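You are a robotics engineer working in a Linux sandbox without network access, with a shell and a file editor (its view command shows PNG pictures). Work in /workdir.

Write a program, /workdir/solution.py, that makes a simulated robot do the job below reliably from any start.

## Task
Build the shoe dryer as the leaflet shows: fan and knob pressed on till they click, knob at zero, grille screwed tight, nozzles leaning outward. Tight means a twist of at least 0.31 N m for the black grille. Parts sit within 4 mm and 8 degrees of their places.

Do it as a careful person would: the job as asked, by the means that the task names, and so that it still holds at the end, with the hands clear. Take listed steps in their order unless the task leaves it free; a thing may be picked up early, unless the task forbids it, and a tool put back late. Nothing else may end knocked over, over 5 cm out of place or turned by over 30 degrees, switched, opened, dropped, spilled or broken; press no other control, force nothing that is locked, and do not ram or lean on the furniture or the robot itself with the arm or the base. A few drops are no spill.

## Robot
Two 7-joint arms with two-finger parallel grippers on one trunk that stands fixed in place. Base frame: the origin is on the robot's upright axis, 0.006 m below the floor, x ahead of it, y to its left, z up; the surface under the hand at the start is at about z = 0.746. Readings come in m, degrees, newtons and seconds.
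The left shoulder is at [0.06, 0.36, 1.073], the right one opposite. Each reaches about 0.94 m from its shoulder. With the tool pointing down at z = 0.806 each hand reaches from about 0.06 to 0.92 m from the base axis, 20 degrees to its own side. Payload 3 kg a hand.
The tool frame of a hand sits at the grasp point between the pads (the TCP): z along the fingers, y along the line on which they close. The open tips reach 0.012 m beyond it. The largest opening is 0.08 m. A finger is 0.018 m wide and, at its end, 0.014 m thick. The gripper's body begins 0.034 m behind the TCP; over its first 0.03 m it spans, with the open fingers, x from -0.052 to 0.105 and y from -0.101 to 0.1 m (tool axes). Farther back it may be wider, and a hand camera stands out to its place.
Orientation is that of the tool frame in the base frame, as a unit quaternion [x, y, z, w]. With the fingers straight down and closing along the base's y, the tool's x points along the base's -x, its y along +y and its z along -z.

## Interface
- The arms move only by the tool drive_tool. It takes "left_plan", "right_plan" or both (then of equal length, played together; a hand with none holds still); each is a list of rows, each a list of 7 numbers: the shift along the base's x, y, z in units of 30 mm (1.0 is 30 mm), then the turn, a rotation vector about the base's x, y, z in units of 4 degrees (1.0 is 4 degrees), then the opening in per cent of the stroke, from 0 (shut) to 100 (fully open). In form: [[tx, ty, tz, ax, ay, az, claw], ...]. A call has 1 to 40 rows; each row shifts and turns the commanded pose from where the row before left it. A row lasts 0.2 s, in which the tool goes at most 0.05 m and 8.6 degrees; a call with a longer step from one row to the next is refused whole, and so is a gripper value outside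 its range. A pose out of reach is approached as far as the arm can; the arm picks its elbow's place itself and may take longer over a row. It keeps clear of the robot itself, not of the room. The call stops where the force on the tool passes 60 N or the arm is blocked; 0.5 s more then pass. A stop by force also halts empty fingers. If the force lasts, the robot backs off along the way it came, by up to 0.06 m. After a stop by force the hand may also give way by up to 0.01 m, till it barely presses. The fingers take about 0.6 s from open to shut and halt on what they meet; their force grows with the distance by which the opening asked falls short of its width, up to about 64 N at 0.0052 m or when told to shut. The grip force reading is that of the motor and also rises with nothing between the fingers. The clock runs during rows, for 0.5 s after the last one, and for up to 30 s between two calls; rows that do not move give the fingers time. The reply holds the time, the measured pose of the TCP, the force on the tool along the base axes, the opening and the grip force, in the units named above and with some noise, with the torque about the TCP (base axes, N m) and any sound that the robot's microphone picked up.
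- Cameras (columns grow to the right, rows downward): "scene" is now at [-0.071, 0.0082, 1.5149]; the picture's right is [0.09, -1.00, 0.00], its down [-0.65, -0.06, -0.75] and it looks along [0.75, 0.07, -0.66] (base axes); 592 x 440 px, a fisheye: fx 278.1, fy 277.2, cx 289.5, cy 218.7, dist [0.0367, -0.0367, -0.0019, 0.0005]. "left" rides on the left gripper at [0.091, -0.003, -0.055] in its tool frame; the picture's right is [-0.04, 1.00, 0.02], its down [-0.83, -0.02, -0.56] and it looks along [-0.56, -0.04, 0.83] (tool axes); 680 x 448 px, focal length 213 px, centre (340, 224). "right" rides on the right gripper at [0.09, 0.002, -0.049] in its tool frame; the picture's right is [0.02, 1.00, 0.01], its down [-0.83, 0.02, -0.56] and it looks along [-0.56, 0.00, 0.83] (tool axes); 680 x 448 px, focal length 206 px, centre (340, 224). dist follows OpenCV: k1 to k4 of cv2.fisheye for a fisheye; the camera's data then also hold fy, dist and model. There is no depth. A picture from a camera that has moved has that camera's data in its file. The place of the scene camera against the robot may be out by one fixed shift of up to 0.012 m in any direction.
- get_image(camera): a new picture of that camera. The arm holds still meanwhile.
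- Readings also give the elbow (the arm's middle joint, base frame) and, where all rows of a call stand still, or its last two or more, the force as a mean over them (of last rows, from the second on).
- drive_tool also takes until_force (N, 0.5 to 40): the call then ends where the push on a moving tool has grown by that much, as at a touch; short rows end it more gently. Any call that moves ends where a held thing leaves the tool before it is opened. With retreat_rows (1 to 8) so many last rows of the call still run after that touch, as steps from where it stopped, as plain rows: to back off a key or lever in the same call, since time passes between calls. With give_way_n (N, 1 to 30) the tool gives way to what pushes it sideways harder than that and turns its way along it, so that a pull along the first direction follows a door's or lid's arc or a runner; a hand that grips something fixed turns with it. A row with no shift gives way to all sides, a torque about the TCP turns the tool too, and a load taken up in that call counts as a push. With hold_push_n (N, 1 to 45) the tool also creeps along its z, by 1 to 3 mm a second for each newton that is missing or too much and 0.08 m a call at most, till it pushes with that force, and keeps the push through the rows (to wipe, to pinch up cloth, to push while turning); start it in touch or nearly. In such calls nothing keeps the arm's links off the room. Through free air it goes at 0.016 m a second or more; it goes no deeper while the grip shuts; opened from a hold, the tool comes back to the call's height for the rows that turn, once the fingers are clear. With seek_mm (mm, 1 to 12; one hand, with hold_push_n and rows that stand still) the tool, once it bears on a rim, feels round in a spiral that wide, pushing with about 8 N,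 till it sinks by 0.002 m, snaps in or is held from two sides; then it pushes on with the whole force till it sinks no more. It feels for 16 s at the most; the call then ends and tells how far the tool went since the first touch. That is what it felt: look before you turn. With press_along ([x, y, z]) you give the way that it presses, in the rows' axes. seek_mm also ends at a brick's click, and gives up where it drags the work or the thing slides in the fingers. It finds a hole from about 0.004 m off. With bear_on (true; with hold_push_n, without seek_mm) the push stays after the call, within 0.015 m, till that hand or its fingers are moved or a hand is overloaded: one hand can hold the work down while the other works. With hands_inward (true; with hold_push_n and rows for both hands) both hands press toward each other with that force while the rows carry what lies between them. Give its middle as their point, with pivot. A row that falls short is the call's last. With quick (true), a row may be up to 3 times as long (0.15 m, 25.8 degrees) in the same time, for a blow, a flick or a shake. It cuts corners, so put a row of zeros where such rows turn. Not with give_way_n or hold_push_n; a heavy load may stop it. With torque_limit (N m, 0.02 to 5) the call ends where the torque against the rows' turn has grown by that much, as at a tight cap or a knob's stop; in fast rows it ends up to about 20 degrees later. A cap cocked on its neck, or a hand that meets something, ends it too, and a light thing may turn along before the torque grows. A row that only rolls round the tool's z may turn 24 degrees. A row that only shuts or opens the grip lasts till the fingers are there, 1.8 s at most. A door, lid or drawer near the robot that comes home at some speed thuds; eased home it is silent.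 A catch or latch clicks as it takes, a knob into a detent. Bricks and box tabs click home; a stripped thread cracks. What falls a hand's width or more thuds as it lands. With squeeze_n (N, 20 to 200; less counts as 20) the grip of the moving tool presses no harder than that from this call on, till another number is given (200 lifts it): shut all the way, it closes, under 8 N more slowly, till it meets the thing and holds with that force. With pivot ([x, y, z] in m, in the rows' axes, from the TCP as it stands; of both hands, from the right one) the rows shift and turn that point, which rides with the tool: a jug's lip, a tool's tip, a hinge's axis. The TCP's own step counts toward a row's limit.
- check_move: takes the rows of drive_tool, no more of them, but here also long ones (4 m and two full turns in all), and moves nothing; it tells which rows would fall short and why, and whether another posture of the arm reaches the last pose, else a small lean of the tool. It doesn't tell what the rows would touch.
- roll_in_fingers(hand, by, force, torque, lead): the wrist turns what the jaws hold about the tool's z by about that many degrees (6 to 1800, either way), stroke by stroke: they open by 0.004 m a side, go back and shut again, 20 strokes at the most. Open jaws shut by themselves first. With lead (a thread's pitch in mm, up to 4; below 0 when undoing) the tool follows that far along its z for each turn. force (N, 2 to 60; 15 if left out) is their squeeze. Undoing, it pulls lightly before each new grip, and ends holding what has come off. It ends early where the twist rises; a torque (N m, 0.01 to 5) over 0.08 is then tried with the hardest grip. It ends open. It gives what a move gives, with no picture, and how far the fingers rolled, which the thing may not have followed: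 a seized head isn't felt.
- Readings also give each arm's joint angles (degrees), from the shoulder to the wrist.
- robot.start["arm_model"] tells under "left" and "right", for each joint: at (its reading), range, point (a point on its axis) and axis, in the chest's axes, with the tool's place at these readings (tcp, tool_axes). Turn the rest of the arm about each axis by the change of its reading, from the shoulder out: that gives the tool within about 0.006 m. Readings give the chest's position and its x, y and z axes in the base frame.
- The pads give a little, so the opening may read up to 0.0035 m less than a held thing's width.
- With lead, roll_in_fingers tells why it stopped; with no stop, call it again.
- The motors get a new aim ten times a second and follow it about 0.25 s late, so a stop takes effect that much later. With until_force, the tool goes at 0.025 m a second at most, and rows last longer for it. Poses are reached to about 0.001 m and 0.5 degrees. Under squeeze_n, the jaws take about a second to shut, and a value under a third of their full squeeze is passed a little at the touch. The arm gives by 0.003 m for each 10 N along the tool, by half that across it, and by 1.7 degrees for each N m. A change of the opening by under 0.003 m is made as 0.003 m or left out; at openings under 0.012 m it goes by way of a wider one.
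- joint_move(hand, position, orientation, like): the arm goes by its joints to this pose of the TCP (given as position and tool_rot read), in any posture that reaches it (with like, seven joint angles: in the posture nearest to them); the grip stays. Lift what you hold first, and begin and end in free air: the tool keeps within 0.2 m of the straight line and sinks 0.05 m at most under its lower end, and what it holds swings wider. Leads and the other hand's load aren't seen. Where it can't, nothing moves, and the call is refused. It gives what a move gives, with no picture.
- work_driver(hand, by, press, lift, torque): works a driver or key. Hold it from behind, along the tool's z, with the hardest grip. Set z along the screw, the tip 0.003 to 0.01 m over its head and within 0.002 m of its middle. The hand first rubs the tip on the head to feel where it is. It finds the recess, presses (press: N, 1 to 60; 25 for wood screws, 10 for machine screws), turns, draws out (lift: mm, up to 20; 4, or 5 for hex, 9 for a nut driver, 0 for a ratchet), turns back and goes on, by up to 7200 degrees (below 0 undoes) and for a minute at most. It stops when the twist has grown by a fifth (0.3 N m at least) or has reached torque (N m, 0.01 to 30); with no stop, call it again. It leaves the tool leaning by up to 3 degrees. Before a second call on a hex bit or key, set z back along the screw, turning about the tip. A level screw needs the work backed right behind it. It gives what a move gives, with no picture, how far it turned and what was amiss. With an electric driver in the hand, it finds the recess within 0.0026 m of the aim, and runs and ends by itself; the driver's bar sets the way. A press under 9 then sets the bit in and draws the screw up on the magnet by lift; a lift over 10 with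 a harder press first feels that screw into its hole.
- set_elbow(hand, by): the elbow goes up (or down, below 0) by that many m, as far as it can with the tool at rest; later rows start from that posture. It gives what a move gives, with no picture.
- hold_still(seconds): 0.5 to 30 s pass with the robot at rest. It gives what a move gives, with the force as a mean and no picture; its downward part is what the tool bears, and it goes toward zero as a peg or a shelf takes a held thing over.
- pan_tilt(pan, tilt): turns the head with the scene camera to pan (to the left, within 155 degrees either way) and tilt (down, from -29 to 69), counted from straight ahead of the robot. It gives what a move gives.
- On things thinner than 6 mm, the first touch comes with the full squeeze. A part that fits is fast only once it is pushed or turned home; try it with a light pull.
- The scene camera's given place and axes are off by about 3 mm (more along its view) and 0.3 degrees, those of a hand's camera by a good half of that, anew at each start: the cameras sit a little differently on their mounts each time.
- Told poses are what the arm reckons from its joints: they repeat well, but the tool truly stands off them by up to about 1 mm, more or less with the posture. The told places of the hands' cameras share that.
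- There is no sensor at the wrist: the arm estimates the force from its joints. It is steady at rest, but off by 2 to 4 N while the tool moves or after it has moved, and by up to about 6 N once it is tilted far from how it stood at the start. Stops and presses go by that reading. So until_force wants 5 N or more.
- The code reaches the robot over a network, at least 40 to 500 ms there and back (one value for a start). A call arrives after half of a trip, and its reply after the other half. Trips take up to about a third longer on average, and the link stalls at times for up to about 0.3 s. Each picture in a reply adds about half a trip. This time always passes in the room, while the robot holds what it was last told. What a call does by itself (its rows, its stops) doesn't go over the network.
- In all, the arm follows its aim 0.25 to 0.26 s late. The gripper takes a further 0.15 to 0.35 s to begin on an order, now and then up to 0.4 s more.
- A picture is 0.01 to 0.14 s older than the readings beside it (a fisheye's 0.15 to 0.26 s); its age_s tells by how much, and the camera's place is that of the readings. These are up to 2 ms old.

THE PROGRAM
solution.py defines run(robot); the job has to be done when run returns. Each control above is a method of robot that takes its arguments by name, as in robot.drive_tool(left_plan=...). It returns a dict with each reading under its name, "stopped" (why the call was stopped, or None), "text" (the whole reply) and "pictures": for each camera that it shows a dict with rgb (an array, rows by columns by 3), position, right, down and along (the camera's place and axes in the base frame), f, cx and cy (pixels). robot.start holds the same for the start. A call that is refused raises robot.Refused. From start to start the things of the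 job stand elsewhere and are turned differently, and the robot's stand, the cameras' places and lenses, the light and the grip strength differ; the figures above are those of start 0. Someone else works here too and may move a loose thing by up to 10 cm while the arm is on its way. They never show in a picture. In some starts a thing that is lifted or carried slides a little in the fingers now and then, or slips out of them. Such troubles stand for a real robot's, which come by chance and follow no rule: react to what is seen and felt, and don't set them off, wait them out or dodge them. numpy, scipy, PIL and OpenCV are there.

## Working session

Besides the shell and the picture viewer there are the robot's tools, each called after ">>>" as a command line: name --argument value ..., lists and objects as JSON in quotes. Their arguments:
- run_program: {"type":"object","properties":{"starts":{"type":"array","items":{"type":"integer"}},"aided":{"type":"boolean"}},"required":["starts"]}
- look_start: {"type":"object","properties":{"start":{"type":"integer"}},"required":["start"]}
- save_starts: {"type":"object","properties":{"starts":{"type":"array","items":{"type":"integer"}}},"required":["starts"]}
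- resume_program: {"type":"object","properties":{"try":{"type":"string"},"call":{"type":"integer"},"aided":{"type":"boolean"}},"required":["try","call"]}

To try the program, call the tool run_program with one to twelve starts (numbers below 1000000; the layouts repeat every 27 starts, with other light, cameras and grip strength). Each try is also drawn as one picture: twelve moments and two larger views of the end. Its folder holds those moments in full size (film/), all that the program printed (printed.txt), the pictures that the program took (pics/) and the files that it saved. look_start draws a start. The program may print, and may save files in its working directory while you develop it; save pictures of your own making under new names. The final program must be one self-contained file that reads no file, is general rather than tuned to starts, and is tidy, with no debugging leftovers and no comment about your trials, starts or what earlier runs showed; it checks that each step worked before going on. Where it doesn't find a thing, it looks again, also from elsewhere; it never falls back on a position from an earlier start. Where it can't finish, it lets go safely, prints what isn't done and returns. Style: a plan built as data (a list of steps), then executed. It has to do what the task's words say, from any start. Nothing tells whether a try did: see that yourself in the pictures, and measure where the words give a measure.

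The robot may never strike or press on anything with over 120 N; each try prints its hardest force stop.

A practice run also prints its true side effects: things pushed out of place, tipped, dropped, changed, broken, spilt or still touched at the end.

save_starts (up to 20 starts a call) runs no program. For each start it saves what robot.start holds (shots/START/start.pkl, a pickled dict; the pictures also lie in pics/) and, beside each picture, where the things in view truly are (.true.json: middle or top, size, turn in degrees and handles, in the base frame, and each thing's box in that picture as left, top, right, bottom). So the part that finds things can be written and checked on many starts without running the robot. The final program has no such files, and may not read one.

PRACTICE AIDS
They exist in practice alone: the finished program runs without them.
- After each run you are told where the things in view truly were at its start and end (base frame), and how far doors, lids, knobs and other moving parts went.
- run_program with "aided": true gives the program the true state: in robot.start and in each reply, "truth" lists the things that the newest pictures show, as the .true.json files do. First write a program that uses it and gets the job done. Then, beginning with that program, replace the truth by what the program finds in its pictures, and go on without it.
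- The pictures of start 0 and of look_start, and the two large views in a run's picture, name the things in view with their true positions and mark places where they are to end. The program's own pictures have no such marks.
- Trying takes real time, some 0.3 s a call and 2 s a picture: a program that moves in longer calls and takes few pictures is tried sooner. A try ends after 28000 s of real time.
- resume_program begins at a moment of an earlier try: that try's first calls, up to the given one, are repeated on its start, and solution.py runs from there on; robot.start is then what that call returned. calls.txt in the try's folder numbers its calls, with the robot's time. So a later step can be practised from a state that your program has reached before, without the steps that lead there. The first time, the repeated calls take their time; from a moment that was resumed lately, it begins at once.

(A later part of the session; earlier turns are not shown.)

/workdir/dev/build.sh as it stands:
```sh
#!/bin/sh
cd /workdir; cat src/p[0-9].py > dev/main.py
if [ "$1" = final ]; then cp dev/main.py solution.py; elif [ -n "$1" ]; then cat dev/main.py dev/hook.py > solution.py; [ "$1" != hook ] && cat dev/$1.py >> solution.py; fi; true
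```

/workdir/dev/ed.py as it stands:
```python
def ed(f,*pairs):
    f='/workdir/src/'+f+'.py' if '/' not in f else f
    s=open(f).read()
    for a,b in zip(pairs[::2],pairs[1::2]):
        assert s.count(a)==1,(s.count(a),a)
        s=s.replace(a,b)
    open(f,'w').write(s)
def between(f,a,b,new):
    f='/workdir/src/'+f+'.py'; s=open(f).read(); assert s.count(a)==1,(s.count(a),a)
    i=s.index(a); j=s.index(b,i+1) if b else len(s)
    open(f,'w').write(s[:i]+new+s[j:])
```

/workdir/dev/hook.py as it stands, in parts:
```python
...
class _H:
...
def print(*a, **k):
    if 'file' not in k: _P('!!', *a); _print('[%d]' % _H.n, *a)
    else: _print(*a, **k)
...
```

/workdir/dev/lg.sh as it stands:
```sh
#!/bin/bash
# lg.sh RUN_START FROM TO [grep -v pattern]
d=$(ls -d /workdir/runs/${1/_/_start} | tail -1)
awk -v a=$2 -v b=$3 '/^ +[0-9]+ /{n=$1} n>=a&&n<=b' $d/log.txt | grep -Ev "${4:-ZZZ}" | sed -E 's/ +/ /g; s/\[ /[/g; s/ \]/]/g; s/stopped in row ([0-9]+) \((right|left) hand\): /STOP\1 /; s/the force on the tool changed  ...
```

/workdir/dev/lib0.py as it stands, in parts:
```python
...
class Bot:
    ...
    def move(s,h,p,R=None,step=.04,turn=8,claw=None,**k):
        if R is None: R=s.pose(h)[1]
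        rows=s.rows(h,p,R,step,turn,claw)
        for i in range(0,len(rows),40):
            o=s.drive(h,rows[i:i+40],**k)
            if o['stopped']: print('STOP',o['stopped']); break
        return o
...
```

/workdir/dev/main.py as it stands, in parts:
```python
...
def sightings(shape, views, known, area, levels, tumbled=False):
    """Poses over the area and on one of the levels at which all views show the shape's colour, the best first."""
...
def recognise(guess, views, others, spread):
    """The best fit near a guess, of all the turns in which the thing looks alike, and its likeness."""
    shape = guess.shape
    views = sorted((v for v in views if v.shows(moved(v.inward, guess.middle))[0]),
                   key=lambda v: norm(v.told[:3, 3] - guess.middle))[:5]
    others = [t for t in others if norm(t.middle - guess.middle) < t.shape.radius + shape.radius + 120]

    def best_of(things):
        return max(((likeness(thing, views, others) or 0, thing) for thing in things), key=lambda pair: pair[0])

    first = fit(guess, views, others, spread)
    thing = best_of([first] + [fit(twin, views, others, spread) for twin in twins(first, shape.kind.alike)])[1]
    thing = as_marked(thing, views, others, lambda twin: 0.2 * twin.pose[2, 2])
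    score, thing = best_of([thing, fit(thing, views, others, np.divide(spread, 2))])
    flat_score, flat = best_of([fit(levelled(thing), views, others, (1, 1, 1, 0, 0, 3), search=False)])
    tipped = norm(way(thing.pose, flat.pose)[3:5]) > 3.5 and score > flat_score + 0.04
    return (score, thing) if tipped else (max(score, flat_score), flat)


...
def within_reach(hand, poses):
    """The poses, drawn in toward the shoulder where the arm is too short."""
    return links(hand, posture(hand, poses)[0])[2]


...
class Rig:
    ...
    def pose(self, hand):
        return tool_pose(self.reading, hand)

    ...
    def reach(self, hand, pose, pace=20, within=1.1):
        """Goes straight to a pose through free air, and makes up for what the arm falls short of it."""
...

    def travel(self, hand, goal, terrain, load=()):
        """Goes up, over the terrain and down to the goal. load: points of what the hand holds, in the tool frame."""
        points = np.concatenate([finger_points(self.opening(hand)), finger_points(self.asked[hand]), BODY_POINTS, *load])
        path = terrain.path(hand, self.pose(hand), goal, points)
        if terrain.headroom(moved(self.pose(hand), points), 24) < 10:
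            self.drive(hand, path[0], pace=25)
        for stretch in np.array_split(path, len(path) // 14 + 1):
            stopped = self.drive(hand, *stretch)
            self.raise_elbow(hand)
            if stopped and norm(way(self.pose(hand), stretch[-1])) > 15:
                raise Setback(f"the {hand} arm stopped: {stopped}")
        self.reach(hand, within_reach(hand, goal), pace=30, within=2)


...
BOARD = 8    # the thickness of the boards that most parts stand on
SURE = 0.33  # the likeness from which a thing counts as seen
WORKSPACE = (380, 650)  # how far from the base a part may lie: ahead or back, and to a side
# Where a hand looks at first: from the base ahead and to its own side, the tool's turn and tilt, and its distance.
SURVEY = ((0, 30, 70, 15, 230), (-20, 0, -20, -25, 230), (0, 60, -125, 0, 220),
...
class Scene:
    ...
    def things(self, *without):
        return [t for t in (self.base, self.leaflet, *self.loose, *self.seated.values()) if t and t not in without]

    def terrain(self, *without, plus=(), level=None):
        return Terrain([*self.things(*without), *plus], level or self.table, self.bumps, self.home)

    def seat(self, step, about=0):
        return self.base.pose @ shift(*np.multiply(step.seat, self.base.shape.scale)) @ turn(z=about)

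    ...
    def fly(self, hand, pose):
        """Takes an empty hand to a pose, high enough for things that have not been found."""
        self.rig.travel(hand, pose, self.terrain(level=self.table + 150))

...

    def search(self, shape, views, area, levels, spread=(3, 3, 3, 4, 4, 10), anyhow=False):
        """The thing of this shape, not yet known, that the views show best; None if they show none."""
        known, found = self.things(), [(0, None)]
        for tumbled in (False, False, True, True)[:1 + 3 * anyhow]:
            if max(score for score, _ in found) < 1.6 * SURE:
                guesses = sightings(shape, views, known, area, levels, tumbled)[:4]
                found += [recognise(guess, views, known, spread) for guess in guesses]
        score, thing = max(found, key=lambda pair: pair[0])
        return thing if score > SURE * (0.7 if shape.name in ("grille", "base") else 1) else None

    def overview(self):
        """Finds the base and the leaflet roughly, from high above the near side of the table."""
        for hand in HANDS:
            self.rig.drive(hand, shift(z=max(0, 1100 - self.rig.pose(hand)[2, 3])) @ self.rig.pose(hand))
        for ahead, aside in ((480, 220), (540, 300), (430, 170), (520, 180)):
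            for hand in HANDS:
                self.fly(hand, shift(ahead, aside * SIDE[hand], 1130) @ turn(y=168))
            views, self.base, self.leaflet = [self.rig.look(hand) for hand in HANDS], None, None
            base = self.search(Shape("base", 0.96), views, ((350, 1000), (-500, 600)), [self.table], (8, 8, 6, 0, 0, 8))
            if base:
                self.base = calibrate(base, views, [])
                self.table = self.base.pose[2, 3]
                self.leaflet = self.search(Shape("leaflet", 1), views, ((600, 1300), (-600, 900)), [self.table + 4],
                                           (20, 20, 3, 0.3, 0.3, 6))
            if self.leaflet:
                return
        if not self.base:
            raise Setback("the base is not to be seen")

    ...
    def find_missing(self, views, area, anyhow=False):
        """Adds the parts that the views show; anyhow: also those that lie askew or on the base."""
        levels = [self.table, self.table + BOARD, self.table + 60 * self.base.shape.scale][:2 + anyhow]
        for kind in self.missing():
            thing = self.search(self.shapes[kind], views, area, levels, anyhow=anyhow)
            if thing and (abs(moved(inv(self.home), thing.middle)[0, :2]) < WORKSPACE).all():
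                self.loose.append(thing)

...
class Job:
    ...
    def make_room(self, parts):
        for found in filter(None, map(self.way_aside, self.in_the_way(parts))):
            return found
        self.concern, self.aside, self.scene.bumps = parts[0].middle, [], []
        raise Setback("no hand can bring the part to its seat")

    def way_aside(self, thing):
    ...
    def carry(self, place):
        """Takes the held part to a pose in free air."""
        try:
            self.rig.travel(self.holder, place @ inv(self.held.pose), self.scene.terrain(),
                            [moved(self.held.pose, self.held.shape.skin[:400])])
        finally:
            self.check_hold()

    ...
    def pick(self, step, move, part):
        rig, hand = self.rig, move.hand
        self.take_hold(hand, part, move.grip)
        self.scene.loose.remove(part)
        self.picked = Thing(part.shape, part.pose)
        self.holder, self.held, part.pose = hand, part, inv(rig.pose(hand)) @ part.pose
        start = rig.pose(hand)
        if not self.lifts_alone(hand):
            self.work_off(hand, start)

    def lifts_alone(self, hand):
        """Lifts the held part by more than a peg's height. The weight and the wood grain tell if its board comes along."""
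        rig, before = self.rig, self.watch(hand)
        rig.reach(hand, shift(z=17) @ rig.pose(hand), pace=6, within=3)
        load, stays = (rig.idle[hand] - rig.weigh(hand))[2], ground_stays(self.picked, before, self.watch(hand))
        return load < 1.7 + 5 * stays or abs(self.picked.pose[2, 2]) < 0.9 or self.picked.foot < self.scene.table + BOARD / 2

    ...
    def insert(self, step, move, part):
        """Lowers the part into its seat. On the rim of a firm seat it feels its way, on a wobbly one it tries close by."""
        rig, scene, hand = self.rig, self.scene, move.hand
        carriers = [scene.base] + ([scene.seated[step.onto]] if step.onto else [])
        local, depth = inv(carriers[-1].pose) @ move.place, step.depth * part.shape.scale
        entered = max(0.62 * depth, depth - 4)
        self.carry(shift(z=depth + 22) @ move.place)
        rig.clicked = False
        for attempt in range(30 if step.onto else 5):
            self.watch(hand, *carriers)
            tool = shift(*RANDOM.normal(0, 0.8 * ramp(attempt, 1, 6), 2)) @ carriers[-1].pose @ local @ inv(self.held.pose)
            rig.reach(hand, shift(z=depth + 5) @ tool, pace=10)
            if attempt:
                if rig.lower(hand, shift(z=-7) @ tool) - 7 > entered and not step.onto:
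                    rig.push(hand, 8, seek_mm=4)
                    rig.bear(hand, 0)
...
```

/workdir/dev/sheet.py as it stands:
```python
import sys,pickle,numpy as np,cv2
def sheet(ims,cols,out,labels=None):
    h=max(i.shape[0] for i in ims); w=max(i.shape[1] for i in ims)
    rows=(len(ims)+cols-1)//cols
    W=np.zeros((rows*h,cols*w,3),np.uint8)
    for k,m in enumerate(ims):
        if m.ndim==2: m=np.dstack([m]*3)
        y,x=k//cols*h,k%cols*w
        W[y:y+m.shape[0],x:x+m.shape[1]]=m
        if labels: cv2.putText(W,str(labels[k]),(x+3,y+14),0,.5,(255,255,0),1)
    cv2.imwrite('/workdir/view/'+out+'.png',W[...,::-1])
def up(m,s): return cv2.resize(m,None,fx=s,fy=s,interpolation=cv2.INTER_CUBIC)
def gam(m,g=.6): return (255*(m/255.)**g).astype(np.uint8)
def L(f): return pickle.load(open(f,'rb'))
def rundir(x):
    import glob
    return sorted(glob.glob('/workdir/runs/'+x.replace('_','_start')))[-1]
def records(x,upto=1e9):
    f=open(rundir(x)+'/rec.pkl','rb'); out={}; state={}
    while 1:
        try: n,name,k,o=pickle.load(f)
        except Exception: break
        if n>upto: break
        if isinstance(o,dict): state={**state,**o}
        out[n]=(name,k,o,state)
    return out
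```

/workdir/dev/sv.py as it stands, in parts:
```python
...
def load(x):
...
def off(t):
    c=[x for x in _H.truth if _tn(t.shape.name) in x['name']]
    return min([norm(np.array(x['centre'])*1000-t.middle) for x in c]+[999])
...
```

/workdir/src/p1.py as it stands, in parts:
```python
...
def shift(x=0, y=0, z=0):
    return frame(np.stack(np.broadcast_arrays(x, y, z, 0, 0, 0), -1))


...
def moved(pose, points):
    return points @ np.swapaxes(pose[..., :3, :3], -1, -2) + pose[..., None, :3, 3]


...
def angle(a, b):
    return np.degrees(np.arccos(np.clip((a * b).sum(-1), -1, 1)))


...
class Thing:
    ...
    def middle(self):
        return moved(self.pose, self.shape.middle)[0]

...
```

```bash
cd /workdir/dev; python3 - <<'E'
from ed import *
ed('p2',"return (score, thing) if tipped else","return (0.85 * score, thing) if tipped else")
ed('p4',"""WORKSPACE = (380, 650)  # how far from the base a part may lie: ahead or back, and to a side
""","",
"""    def travel(self, hand, goal, terrain, load=()):""","""    def travel(self, hand, goal, terrain, load=(), within=2):""",
"""self.reach(hand, within_reach(hand, goal), pace=30, within=2)""","""self.reach(hand, within_reach(hand, goal), pace=30, within=within)""",
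"""self.rig.travel(hand, pose, self.terrain(level=self.table + 150))""","""self.rig.travel(hand, pose, self.terrain(level=self.table + 150), within=15)""",
"""            if thing and (abs(moved(inv(self.home), thing.middle)[0, :2]) < WORKSPACE).all():
""","""            if thing:
""",
"""        self.concern, self.aside, self.scene.bumps = parts[0].middle, [], []
""","""        self.concern, self.aside, self.scene.bumps = parts[0].middle, [], []
        self.scene.loose.remove(parts[0])
""",
"""        self.carry(shift(z=depth + 22) @ move.place)
""","""        self.carry(shift(z=max(depth + 22, scene.base.top + 12 - scene.seat(step)[2, 3])) @ move.place)
""")
between('p4',"    def search(self","    def overview(self",'''    def plausible(self, thing):
        """Whether a part can lie there: on the table or on the base, and not in the leaflet's stand."""
        if thing.shape.name in ("base", "leaflet"):
            return True

        def within(pose, middle, reach):
            return (abs(moved(inv(pose), thing.middle)[0, :2] - middle) < reach).all()

        high = thing.foot > self.table + 30
        return (within(self.home, (-35, 0), (415, 650)) and within(self.base.pose, 0, 130 if high else 95) == high
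                and not (self.leaflet and within(self.leaflet.pose, (210, 0), (200, 225))))

    def search(self, shape, views, area, levels, spread=(3, 3, 3, 4, 4, 10), anyhow=False):
        """The thing of this shape, not yet known, that the views show best; None if they show none."""
        known, found = self.things(), [(0, None)]
        for tumbled in [False] * 3 + [True] * 2 * anyhow:
            if max(score for score, _ in found) < 1.6 * SURE:
                guesses = list(filter(self.plausible, sightings(shape, views, known, area, levels, tumbled)))
                fits = [recognise(guess, views, known, spread) for guess in guesses[:4]]
                found += [(score, thing) for score, thing in fits if self.plausible(thing)]
        score, thing = max(found, key=lambda pair: pair[0])
        return thing if score > SURE * (0.7 if shape.name in ("grille", "base") else 1) else None

''')
E
./build.sh; time N=1 python3 sv.py 036_3 036_7 036_11 036_15 036_16 036_17 036_18 036_20 036_21 036_13 036_22 036_6 031_1 031_2 031_4 031_10 031_23 031_25
```

```text
036_3 | 76s
036_7 | 33s
036_11 | 36s
036_15 | 36s
036_16 | 52s
036_17 | 30s
036_18 | 32s
036_20 | 72s
036_21 | 39s
036_13 | 56s
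036_22 | 65s
036_6 | 59s
031_1 | 64s
031_2 | 64s
031_4 | 69s
031_10 | 61s
031_23 | 53s
031_25 | 28s MISS fan
real	8m0.933s
user	15m21.915s
sys	0m15.863s
```

```bash
cd /workdir/dev; cat > t14.py <<'E'
from sv import *
from rp import _H
sc,vs=load(sys.argv[1]); X,Y,_=sc.base.middle; area=((X-350,X+400),(Y-650,Y+650))
print(sc.base.middle, sc.leaflet.pose[:3,3],[(t['centre'],t['tilt']) for t in _H.truth if 'fan' in t['name']])
sh=sc.shapes['fan']
for rep in range(5):
        t0=time.time(); G=sightings(sh,vs,sc.things(),area,[sc.table,sc.table+8]); t1=time.time()
        F=[recognise(g,vs,sc.things(),(3,3,3,4,4,10)) for g in G[:4]]
        print(len(G),[(round(float(s),2),t.middle.round().tolist(),round(off(t)),sc.plausible(t),round(float(angle(t.pose[:3,2],np.eye(3)[2])))) for s,t in F],[round(off(g)) for g in G[4:]],'%.1f %.1f'%(t1-t0,time.time()-t1))
E
python3 t14.py 031_25; grep "search fan" ../runs/03*/log.txt | cut -c1-150; uptime
```

```text
[646.37 283.08 771.28] [826.46 501.53 735.47] [([0.622, 0.017, 0.752], 0)]
6 [(0.14, [836.0, -223.0, 749.0], 322, True, 0), (0.14, [837.0, -243.0, 746.0], 337, True, 0), (0.12, [833.0, -193.0, 748.0], 297, True, 0), (0.12, [854.0, -215.0, 743.0], 328, True, 0)] [312, 294] 0.6 0.9
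8 [(0.13, [831.0, -234.0, 753.0], 327, True, 0), (0.13, [829.0, -232.0, 756.0], 324, True, 0), (0.12, [844.0, -239.0, 740.0], 340, True, 0), (0.14, [832.0, -221.0, 749.0], 318, True, 0)] [309, 313, 317, 305] 0.4 0.8
12 [(0.14, [831.0, -235.0, 753.0], 327, True, 0), (0.14, [848.0, -235.0, 753.0], 338, True, 0), (0.15, [835.0, -221.0, 747.0], 320, True, 0), (0.14, [836.0, -244.0, 747.0], 338, True, 0)] [305, 302, 313, 339, 310, 286, 275, 601] 0.4 0.8
8 [(0.13, [831.0, -234.0, 754.0], 327, True, 0), (0.14, [837.0, -243.0, 746.0], 337, True, 0), (0.12, [833.0, -193.0, 748.0], 297, True, 0), (0.12, [830.0, -207.0, 753.0], 306, True, 0)] [322, 318, 297, 285] 0.4 0.9
7 [(0.14, [836.0, -223.0, 749.0], 322, True, 0), (0.13, [829.0, -233.0, 755.0], 325, True, 0), (0.14, [837.0, -242.0, 746.0], 337, True, 0), (0.13, [832.0, -222.0, 751.0], 318, True, 0)] [295, 331, 5] 0.4 0.9
../runs/031_start1/log.txt:      search fan (array([ 624.2, -139.3,  758.5]), 'err [-0.8 -0.3  0.5] yaw 3 tilt 0.0/0')
../runs/031_start10/log.txt:      search fan (array([ 633. , -208.1,  766.7]), 'err [-0.  -0.1  0.7] yaw 2 tilt 0.0/0')
../runs/031_start2/log.txt:      search fan (array([ 645.6, -224.5,  763.1]), 'err [-0.4  0.5  0.1] yaw 2 tilt 0.0/0')
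../runs/031_start23/log.txt:      search fan (array([634.1,  47.8, 770.7]), 'err [-0.9 -0.2  0.7] yaw 3 tilt 0.0/0')
../runs/031_start25/log.txt:      search fan None
../runs/031_start25/log.txt:      search fan (array([623. ,  16. , 751.3]), 'err [ 1.  -1.  -0.7] yaw 2 tilt 0.0/0')
../runs/031_start4/log.txt:      search fan (array([ 619.7, -290.3,  754.9]), 'err [-0.3 -0.3  0.9] yaw 2 tilt 0.0/0')
../runs/031_start4/log.txt:      search fan (array([ 648.3, -369.2,  753.9]), 'err [-0.7 -0.2 -0.1] yaw 2 tilt 0.0/0')
../runs/036_start11/log.txt:      search fan (array([ 592.1, -265.6,  763.1]), 'err [-0.9 -0.6  0.1] yaw 3 tilt 0.0/0')
../runs/036_start13/log.txt:      search fan (array([ 631.1, -135.3,  764.7]), 'err [-0.9 -0.3  0.7] yaw 3 tilt 0.0/0')
../runs/036_start15/log.txt:      search fan (array([ 617.8, -189.4,  760.9]), 'err [-0.2 -0.4 -1.1] yaw 3 tilt 0.0/0')
../runs/036_start16/log.txt:      search fan (array([631.1,  -3.1, 769.8]), 'err [ 0.1 -0.1 -0.2] yaw 2 tilt 0.0/0')
../runs/036_start16/log.txt:      search fan None
../runs/036_start16/log.txt:      search fan (array([468.6, 452.5, 784.2]), 'err [-164.4  259.5 -223.8] yaw 2 tilt 47.0/15')
../runs/036_start16/log.txt:      search fan None
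../runs/036_start16/log.txt:      search fan None
../runs/036_start16/log.txt:      search fan (array([487.3, 214.7, 823. ]), 'err [  56.3 -102.3   61. ] yaw -6 tilt 0.0/0')
../runs/036_start16/log.txt:      search fan (array([431. , 316.7, 762.1]), 'err [ 0.  -0.3  0.1] yaw 3 tilt 0.0/0')
../runs/036_start17/log.txt:      search fan (array([ 602.8, -203.7,  759.9]), 'err [-1.2  1.3 -0.1] yaw 3 tilt 0.0/0')
../runs/036_start18/log.txt:      search fan (array([ 597.9, -133.7,  762.6]), 'err [-1.1  0.3  0.6] yaw 2 tilt 0.0/0')
../runs/036_start20/log.txt:      search fan (array([ 633.4, -148.9,  771.7]), 'err [-0.6 -0.9  0.7] yaw 2 tilt 0.0/0')
../runs/036_start21/log.txt:      search fan (array([ 560. , -227.6,  753.3]), 'err [0.  0.4 0.3] yaw 3 tilt 0.0/0')
../runs/036_start22/log.txt:      search fan (array([ 709.5, -219.1,  756.6]), 'err [-1.5 -0.1  1.6] yaw 3 tilt 0.0/0')
../runs/036_start22/log.txt:      search fan (array([ 767.6, -199.2,  755.6]), 'err [-2.4 -0.2  0.6] yaw 3 tilt 0.0/0')
../runs/036_start3/log.txt:      search fan (array([580. , -81.5, 757.4]), 'err [-1.   0.5  0.4] yaw 2 tilt 0.0/0')
../runs/036_start6/log.txt:      search fan (array([ 648.5, -145.6,  770.5]), 'err [-0.5  0.4  0.5] yaw 2 tilt 0.0/0')
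../runs/036_start7/log.txt:      search fan (array([ 718.6, -154.3,  762.9]), 'err [-0.4 -0.3  0.9] yaw 3 tilt 0.0/0')
 22:32:42 up 10:17,  0 users,  load average: 1.70, 1.84, 1.19
```

```bash
cd /workdir/runs; grep -cE "leant" 036*/log.txt | grep -v ":0"; grep -E "thud|crack" 036*/log.txt | sed -E 's/ +/ /g' | cut -c1-210; grep -E "STUCK" 036*/log.txt | sed -E 's/ +/ /g' | cut -c1-100; cd ../dev; W=170 ./lg.sh 036_20 470 512 "fly/|img|straighten|raise_elbow" | tail -32
```

```text
036_start16/log.txt: 175 t287 L fly/travel/drive 6 [-63.4 181.1 53.4] -> [ 582.4 373.9 1075.2] F [ 1.9 -0.1 0.8] Tz 0.15 w79.6 E1 heard: thud
036_start20/log.txt: 504 t886 L carry/travel/drive 12 [ -4.2 -57.9 63.8] -> [ 786.6 244.9 1047.7] F [-1.7 0.2 -2.5] Tz 0.05 w0.0 E3 heard: thud stopped in row 4 (left hand): the held thing left the tool; the co
036_start11/log.txt: LOAD 5.5 stays 0.00 nozzle STUCK foot 8.4 [('noz', 41)]
036_start11/log.txt: LOAD 5.0 stays 0.00 nozzle STUCK foot 8.4 [('noz', 51)]
036_start11/log.txt: LOAD 6.2 stays 0.02 nozzle STUCK foot 8.1 [('noz', 39)]
036_start11/log.txt: LOAD 4.1 stays 0.12 nozzle STUCK foot 8.1 [('noz', 44)]
036_start11/log.txt: LOAD 5.9 stays 0.00 nozzle STUCK foot 7.4 [('noz', 41)]
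036_start11/log.txt: LOAD 5.7 stays 0.00 nozzle STUCK foot 7.4 [('noz', 51)]
036_start11/log.txt: LOAD 2.6 stays 0.00 nozzle STUCK foot 11.2 [('noz', 43)]
036_start13/log.txt: LOAD 4.5 stays 0.23 filter STUCK foot 9.5 [('noz', 22)]
036_start13/log.txt: LOAD 4.6 stays 0.40 filter STUCK foot 9.5 [('noz', 22)]
036_start13/log.txt: LOAD 4.8 stays 0.18 grille STUCK foot 7.3 [('noz', 22)]
036_start13/log.txt: LOAD 3.6 stays 0.32 grille STUCK foot 7.3 [('noz', 22)]
036_start13/log.txt: LOAD 3.5 stays 0.30 grille STUCK foot 7.3 [('noz', 22)]
036_start15/log.txt: LOAD 4.9 stays 0.00 nozzle STUCK foot 7.1 [('noz', 36)]
036_start15/log.txt: LOAD 3.2 stays 0.00 nozzle STUCK foot 7.6 [('noz', 37)]
036_start15/log.txt: LOAD 4.8 stays 0.00 nozzle STUCK foot 7.0 [('noz', 42)]
036_start16/log.txt: LOAD 3.0 stays 0.24 short duct STUCK foot 7.7 [('duc', 19)]
036_start17/log.txt: LOAD 3.5 stays 0.34 grille STUCK foot 6.5 [('noz', 20)]
036_start17/log.txt: LOAD 5.1 stays 0.23 nozzle STUCK foot 8.6 [('noz', 37)]
036_start17/log.txt: LOAD 5.6 stays 0.00 nozzle STUCK foot 8.1 [('noz', 43)]
036_start17/log.txt: LOAD 6.3 stays 0.00 nozzle STUCK foot 7.3 [('noz', 43)]
036_start17/log.txt: LOAD 5.3 stays 0.05 nozzle STUCK foot 7.7 [('noz', 39)]
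036_start17/log.txt: LOAD 3.7 stays 0.11 nozzle STUCK foot 7.7 [('noz', 43)]
036_start3/log.txt: LOAD 5.4 stays 0.59 grille STUCK foot 5.4 [('noz', 19)]
 follow base 0.53 [-0.4 0.3 0. -0. 0. 0.] err [-0.9 -0.3 1.3] yaw -0 tilt 0.0/0 
 follow long duct 0.75 [-0.1 -0. 0. 0. 0.1 -0.8] err [-1.1 -0.5 0.1] yaw -1 tilt 0.0/0 
 483 t852 L insert/reach/drive 1 [0.1 0.3 -0.1] -> [779. -21.3 1029.1] F [-0.9 0.3 -1.5] Tz -0.01 w45.8 E12
 484 t854 L insert/lower/drive 7 [0.1 0.1 -32.] until_force=6 -> [779. -21.4 1004.] F [-0.8 -0.4 -0.7] Tz 0.16 w45.8 E22 STOP7 force
 short 7.0
 485 t856 L release/lift_off/grip 1 [0. 0. 0.] -> [779. -21.4 1003.9] F [-0.6 -0.6 -0.9] Tz 0.15 w55.6 E22
 486 t858 L lift_off/back_out/drive 6 [-7.5 3.3 61.4] -> [771.5 -18. 1064.1] F [-0.1 -0.7 -2.3] Tz 0.24 w55.6 E13
 follow base 0.51 [0.3 -0.1 -0. 0. -0. -0.] err [-0.6 -0.4 1.3] yaw -0 tilt 0.0/0 
 follow nozzle 0.71 [0.2 0.1 -0.3 0. 0.3 -0.3] err [-0.8 0.1 0.6] yaw -0 tilt 0.3/0 
 gauge -0.4
== STEP second high nozzle 0 call 487 t 857.9 cpu 85
 ROUTE nozzle [764.1 328.7 809.] pick left g16 lean0 insert left g16 lean0
 488 t861 L approach/travel/drive 4 [34.4 112.2 -52.4] -> [805.8 93.5 1012.] F [-1.3 -1.9 -1.9] Tz 0.12 w55.6 E27
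 489 t863 L approach/travel/drive 4 [-3. 115.5 -24.5] -> [803.3 210.5 988.5] F [0.1 -0.9 -1.] Tz -0.01 w55.6 E34
 490 t865 L approach/travel/drive 5 [-39.3 106.9 -86.7] -> [763.8 316.4 902.3] F [-0.5 -1.8 -0.7] Tz 0.01 w55.6 E37
 491 t866 L travel/reach/drive 1 [-0. 0.1 -5.9] -> [763.9 316.7 895.] F [-1.2 -1.6 -0.4] Tz 0.09 w55.6 E37
 follow nozzle 0.72 [0.1 0.3 0.1 0. 0.1 0.3] err [0.3 -0. 0.1] yaw -0 tilt 0.1/0 
 493 t868 L approach/reach/drive 1 [0.3 0.2 -16.8] -> [764.1 316.6 878.5] F [-1. -1. -1.4] Tz 0.01 w55.6 E38
 494 t870 L approach/lower/drive 10 [-0.1 0.1 -45.6] until_force=6 -> [764.2 316.7 833.] F [-0.6 -0.5 -0.3] Tz 0.14 w55.6 E39
 short -0.1
 follow nozzle 0.64 [-0.2 0.6 -0.2 0.3 0. -0.8] err [-0.1 0.4 -0.1] yaw -1 tilt 0.3/0 
 496 t872 L take_hold/reach/drive 1 [-0.6 0.3 -0.3] -> [764.2 316.8 832.7] F [-1.1 -0.4 -0.5] Tz 0.1 w55.6 E39
 498 t876 L take_hold/close_on/grip 1 [0. 0. 0.] -> [764.1 316.9 832.7] F [-1.1 -0.4 -0.6] Tz 0.09 w45.6 E39
 held nozzle 0.61 0.63 [-0. 0.2 -0. 0.1 0. -0.1] err [0.2 0.3 -0.1] yaw -1 tilt 0.4/0
 500 t878 L lifts_alone/reach/drive 3 [0.3 -0.1 16.9] -> [763.9 317. 848.9] F [-1.3 -1.2 -1.8] Tz 0.09 w45.6 E38
 held nozzle 0.61 0.62 [-0. -0.1 -0. 0.1 0. -0.4] err [0.2 0.3 0.1] yaw -1 tilt 0.4/0
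 LOAD 1.0 stays 0.32 nozzle free foot 7.3 [('noz', 19)]
 503 t885 L carry/travel/drive 12 [21. -58.3 136.8] -> [784.9 259. 985.2] F [0.3 -0.3 -3.8] Tz 0.0 w45.6 E2
 504 t886 L carry/travel/drive 12 [-4.2 -57.9 63.8] -> [786.6 244.9 1047.7] F [-1.7 0.2 -2.5] Tz 0.05 w0.0 E3 heard: thud STOP4 the held thing left the tool; the commande
!! second high nozzle: the part has left the fingers
== STEP second high nozzle 1 call 504 t 886.3 cpu 86
 509 t896 L travel/reach/drive 1 [-0.1 0. -6.8] -> [339.5 400.2 1090.5] F [0. -1.3 -2.7] Tz 0.16 w0.0 E39
```

```bash
cd /workdir/runs; grep -n hollow ../src/*.py; grep -h "LOAD" 036*/log.txt | awk '{k=$5; if($6=="duct")k=$5"d"; n[k]++; s[k]=s[k]" "$2"/"$4; if($0~/STUCK/) s[k]=s[k]"S"; if ($0~/, (2[5-9]|[3-6][0-9])\)/) s[k]=s[k]"!"} END{for(k in n) print k":"s[k]}'
```

```text
../src/p1.py:220:    hollow: bool = False         # whether it may stand on a peg
../src/p1.py:230:                reversible=True, hollow=True,
../src/p1.py:244:                   hollow=True,
fan: 2.8/0.62 3.7/0.44 0.7/0.35 0.9/0.39 0.9/0.37 1.1/0.45 0.2/0.63 0.6/0.29 2.4/0.31 0.4/0.44 0.4/0.43 1.7/0.65 0.6/0.20
cartridge: 0.8/0.60 0.4/0.73 -0.5/0.54 0.6/0.52 1.6/0.67 0.4/0.68 -0.1/0.36 1.4/0.57 1.1/0.23 -0.1/0.54 0.3/0.46 2.2/0.45 0.7/0.78 0.8/0.40 0.5/0.30 2.0/0.66 1.3/0.44 2.0/0.32 -1.3/0.44 1.3/0.59 -0.4/0.40 -0.1/0.64 2.0/0.50 1.8/0.55 1.4/0.56 0.7/0.62 0.2/0.26 -1.1/0.58 1.2/0.33 0.9/0.39
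shortd: 1.7/0.59 0.2/0.54 0.9/0.55 2.4/0.43 0.5/0.43 1.6/0.44 0.0/0.54 1.5/0.69 2.1/0.37 3.0/0.24S 1.6/0.33 1.5/0.45 1.5/0.30 2.1/0.43 -0.6/0.16 0.6/0.63 1.3/0.54 -0.1/0.72 -0.7/0.52 -0.8/0.07 1.3/0.43 2.2/0.53 2.9/0.60 1.3/0.55 0.6/0.70 0.4/0.42 0.0/0.34 0.5/0.38
grille: 0.9/0.43 4.8/0.18S 3.6/0.32S 3.5/0.30S 2.0/0.30 3.2/0.37 2.0/0.56 3.5/0.34S 2.8/0.33 1.5/0.55 6.2/0.37 2.0/0.27 0.8/0.21 5.4/0.59S 3.3/0.62 0.5/0.60 0.6/0.46
knob: 0.6/0.42 0.8/0.39 0.5/0.31 1.6/0.28 0.9/0.29 1.2/0.42 1.4/0.54 -0.1/0.51 0.2/0.19 2.8/0.25 2.8/0.29 2.7/0.31 3.2/0.50 -0.8/0.37 -0.6/0.34
filter: 1.3/0.38 4.5/0.23S 4.6/0.40S 3.3/0.34 1.6/0.42 -0.9/0.31 2.3/0.22 -0.4/0.49 0.9/0.16 1.5/0.33 0.8/0.26 3.9/0.52 -3.4/0.50 -0.2/0.55
nozzle: 5.5/0.00S! 5.0/0.00S! 0.2/0.54 0.1/0.32 6.2/0.02S! 4.1/0.12S! 2.9/0.42 5.9/0.00S! 5.7/0.00S! 2.6/0.00S! -1.0/0.57 -0.7/0.17 2.0/0.39 1.8/0.41 4.5/0.57 3.4/0.47 2.2/0.54 4.9/0.00S! 0.8/0.56 3.2/0.00S! 0.5/0.55 4.8/0.00S! 1.1/0.52 -1.5/0.52 2.2/0.65 0.1/0.48 1.3/0.54 5.1/0.23S! -0.8/0.63 5.6/0.00S! -0.1/0.54 6.3/0.00S! 3.1/0.62 5.3/0.05S! 3.7/0.11S! 2.0/0.57 1.5/0.61 1.1/0.59 0.8/0.78 0.5/0.54 0.4/0.23 1.0/0.32 1.1/0.35 -0.4/0.35 0.4/0.45 1.2/0.28 1.1/0.44 1.5/0.54 1.8/0.45 -0.2/0.52 2.6/0.47 2.4/0.59 1.8/0.49 0.7/0.71 2.6/0.60 0.5/0.58 1.5/0.67 0.7/0.47 3.6/0.50 1.6/0.73 0.2/0.55 0.7/0.47 1.5/0.39 2.1/0.62
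longd: 0.2/0.74 -0.5/0.69 1.5/0.82 1.9/0.84 -0.4/0.64 -0.1/0.74 1.0/0.39 -0.4/0.52 1.0/0.56 1.4/0.76 0.6/0.56 1.4/0.78 3.1/0.77 0.4/0.56 1.2/0.71 -1.0/0.00 1.3/0.49 1.9/0.56 1.2/0.49 0.1/0.68 3.9/0.73 2.2/0.49 1.0/0.67 1.3/0.56 2.1/0.74 -0.1/0.47
```

```bash
cd /workdir/dev; python3 - <<'E'
from ed import *
ed('p4',"""        self.picked = Thing(part.shape, part.pose)
""","""        self.picked = Thing(part.shape, part.pose)
        on_peg = part.shape.kind.hollow and abs(part.pose[2, 2]) > 0.9 and part.foot > self.scene.table + BOARD / 2
""","        if not self.lifts_alone(hand):\n","        if not self.lifts_alone(hand) and on_peg:\n",
""" or abs(self.picked.pose[2, 2]) < 0.9 or self.picked.foot < self.scene.table + BOARD / 2""","")
E
./build.sh hook
```

```text
(no output)
```

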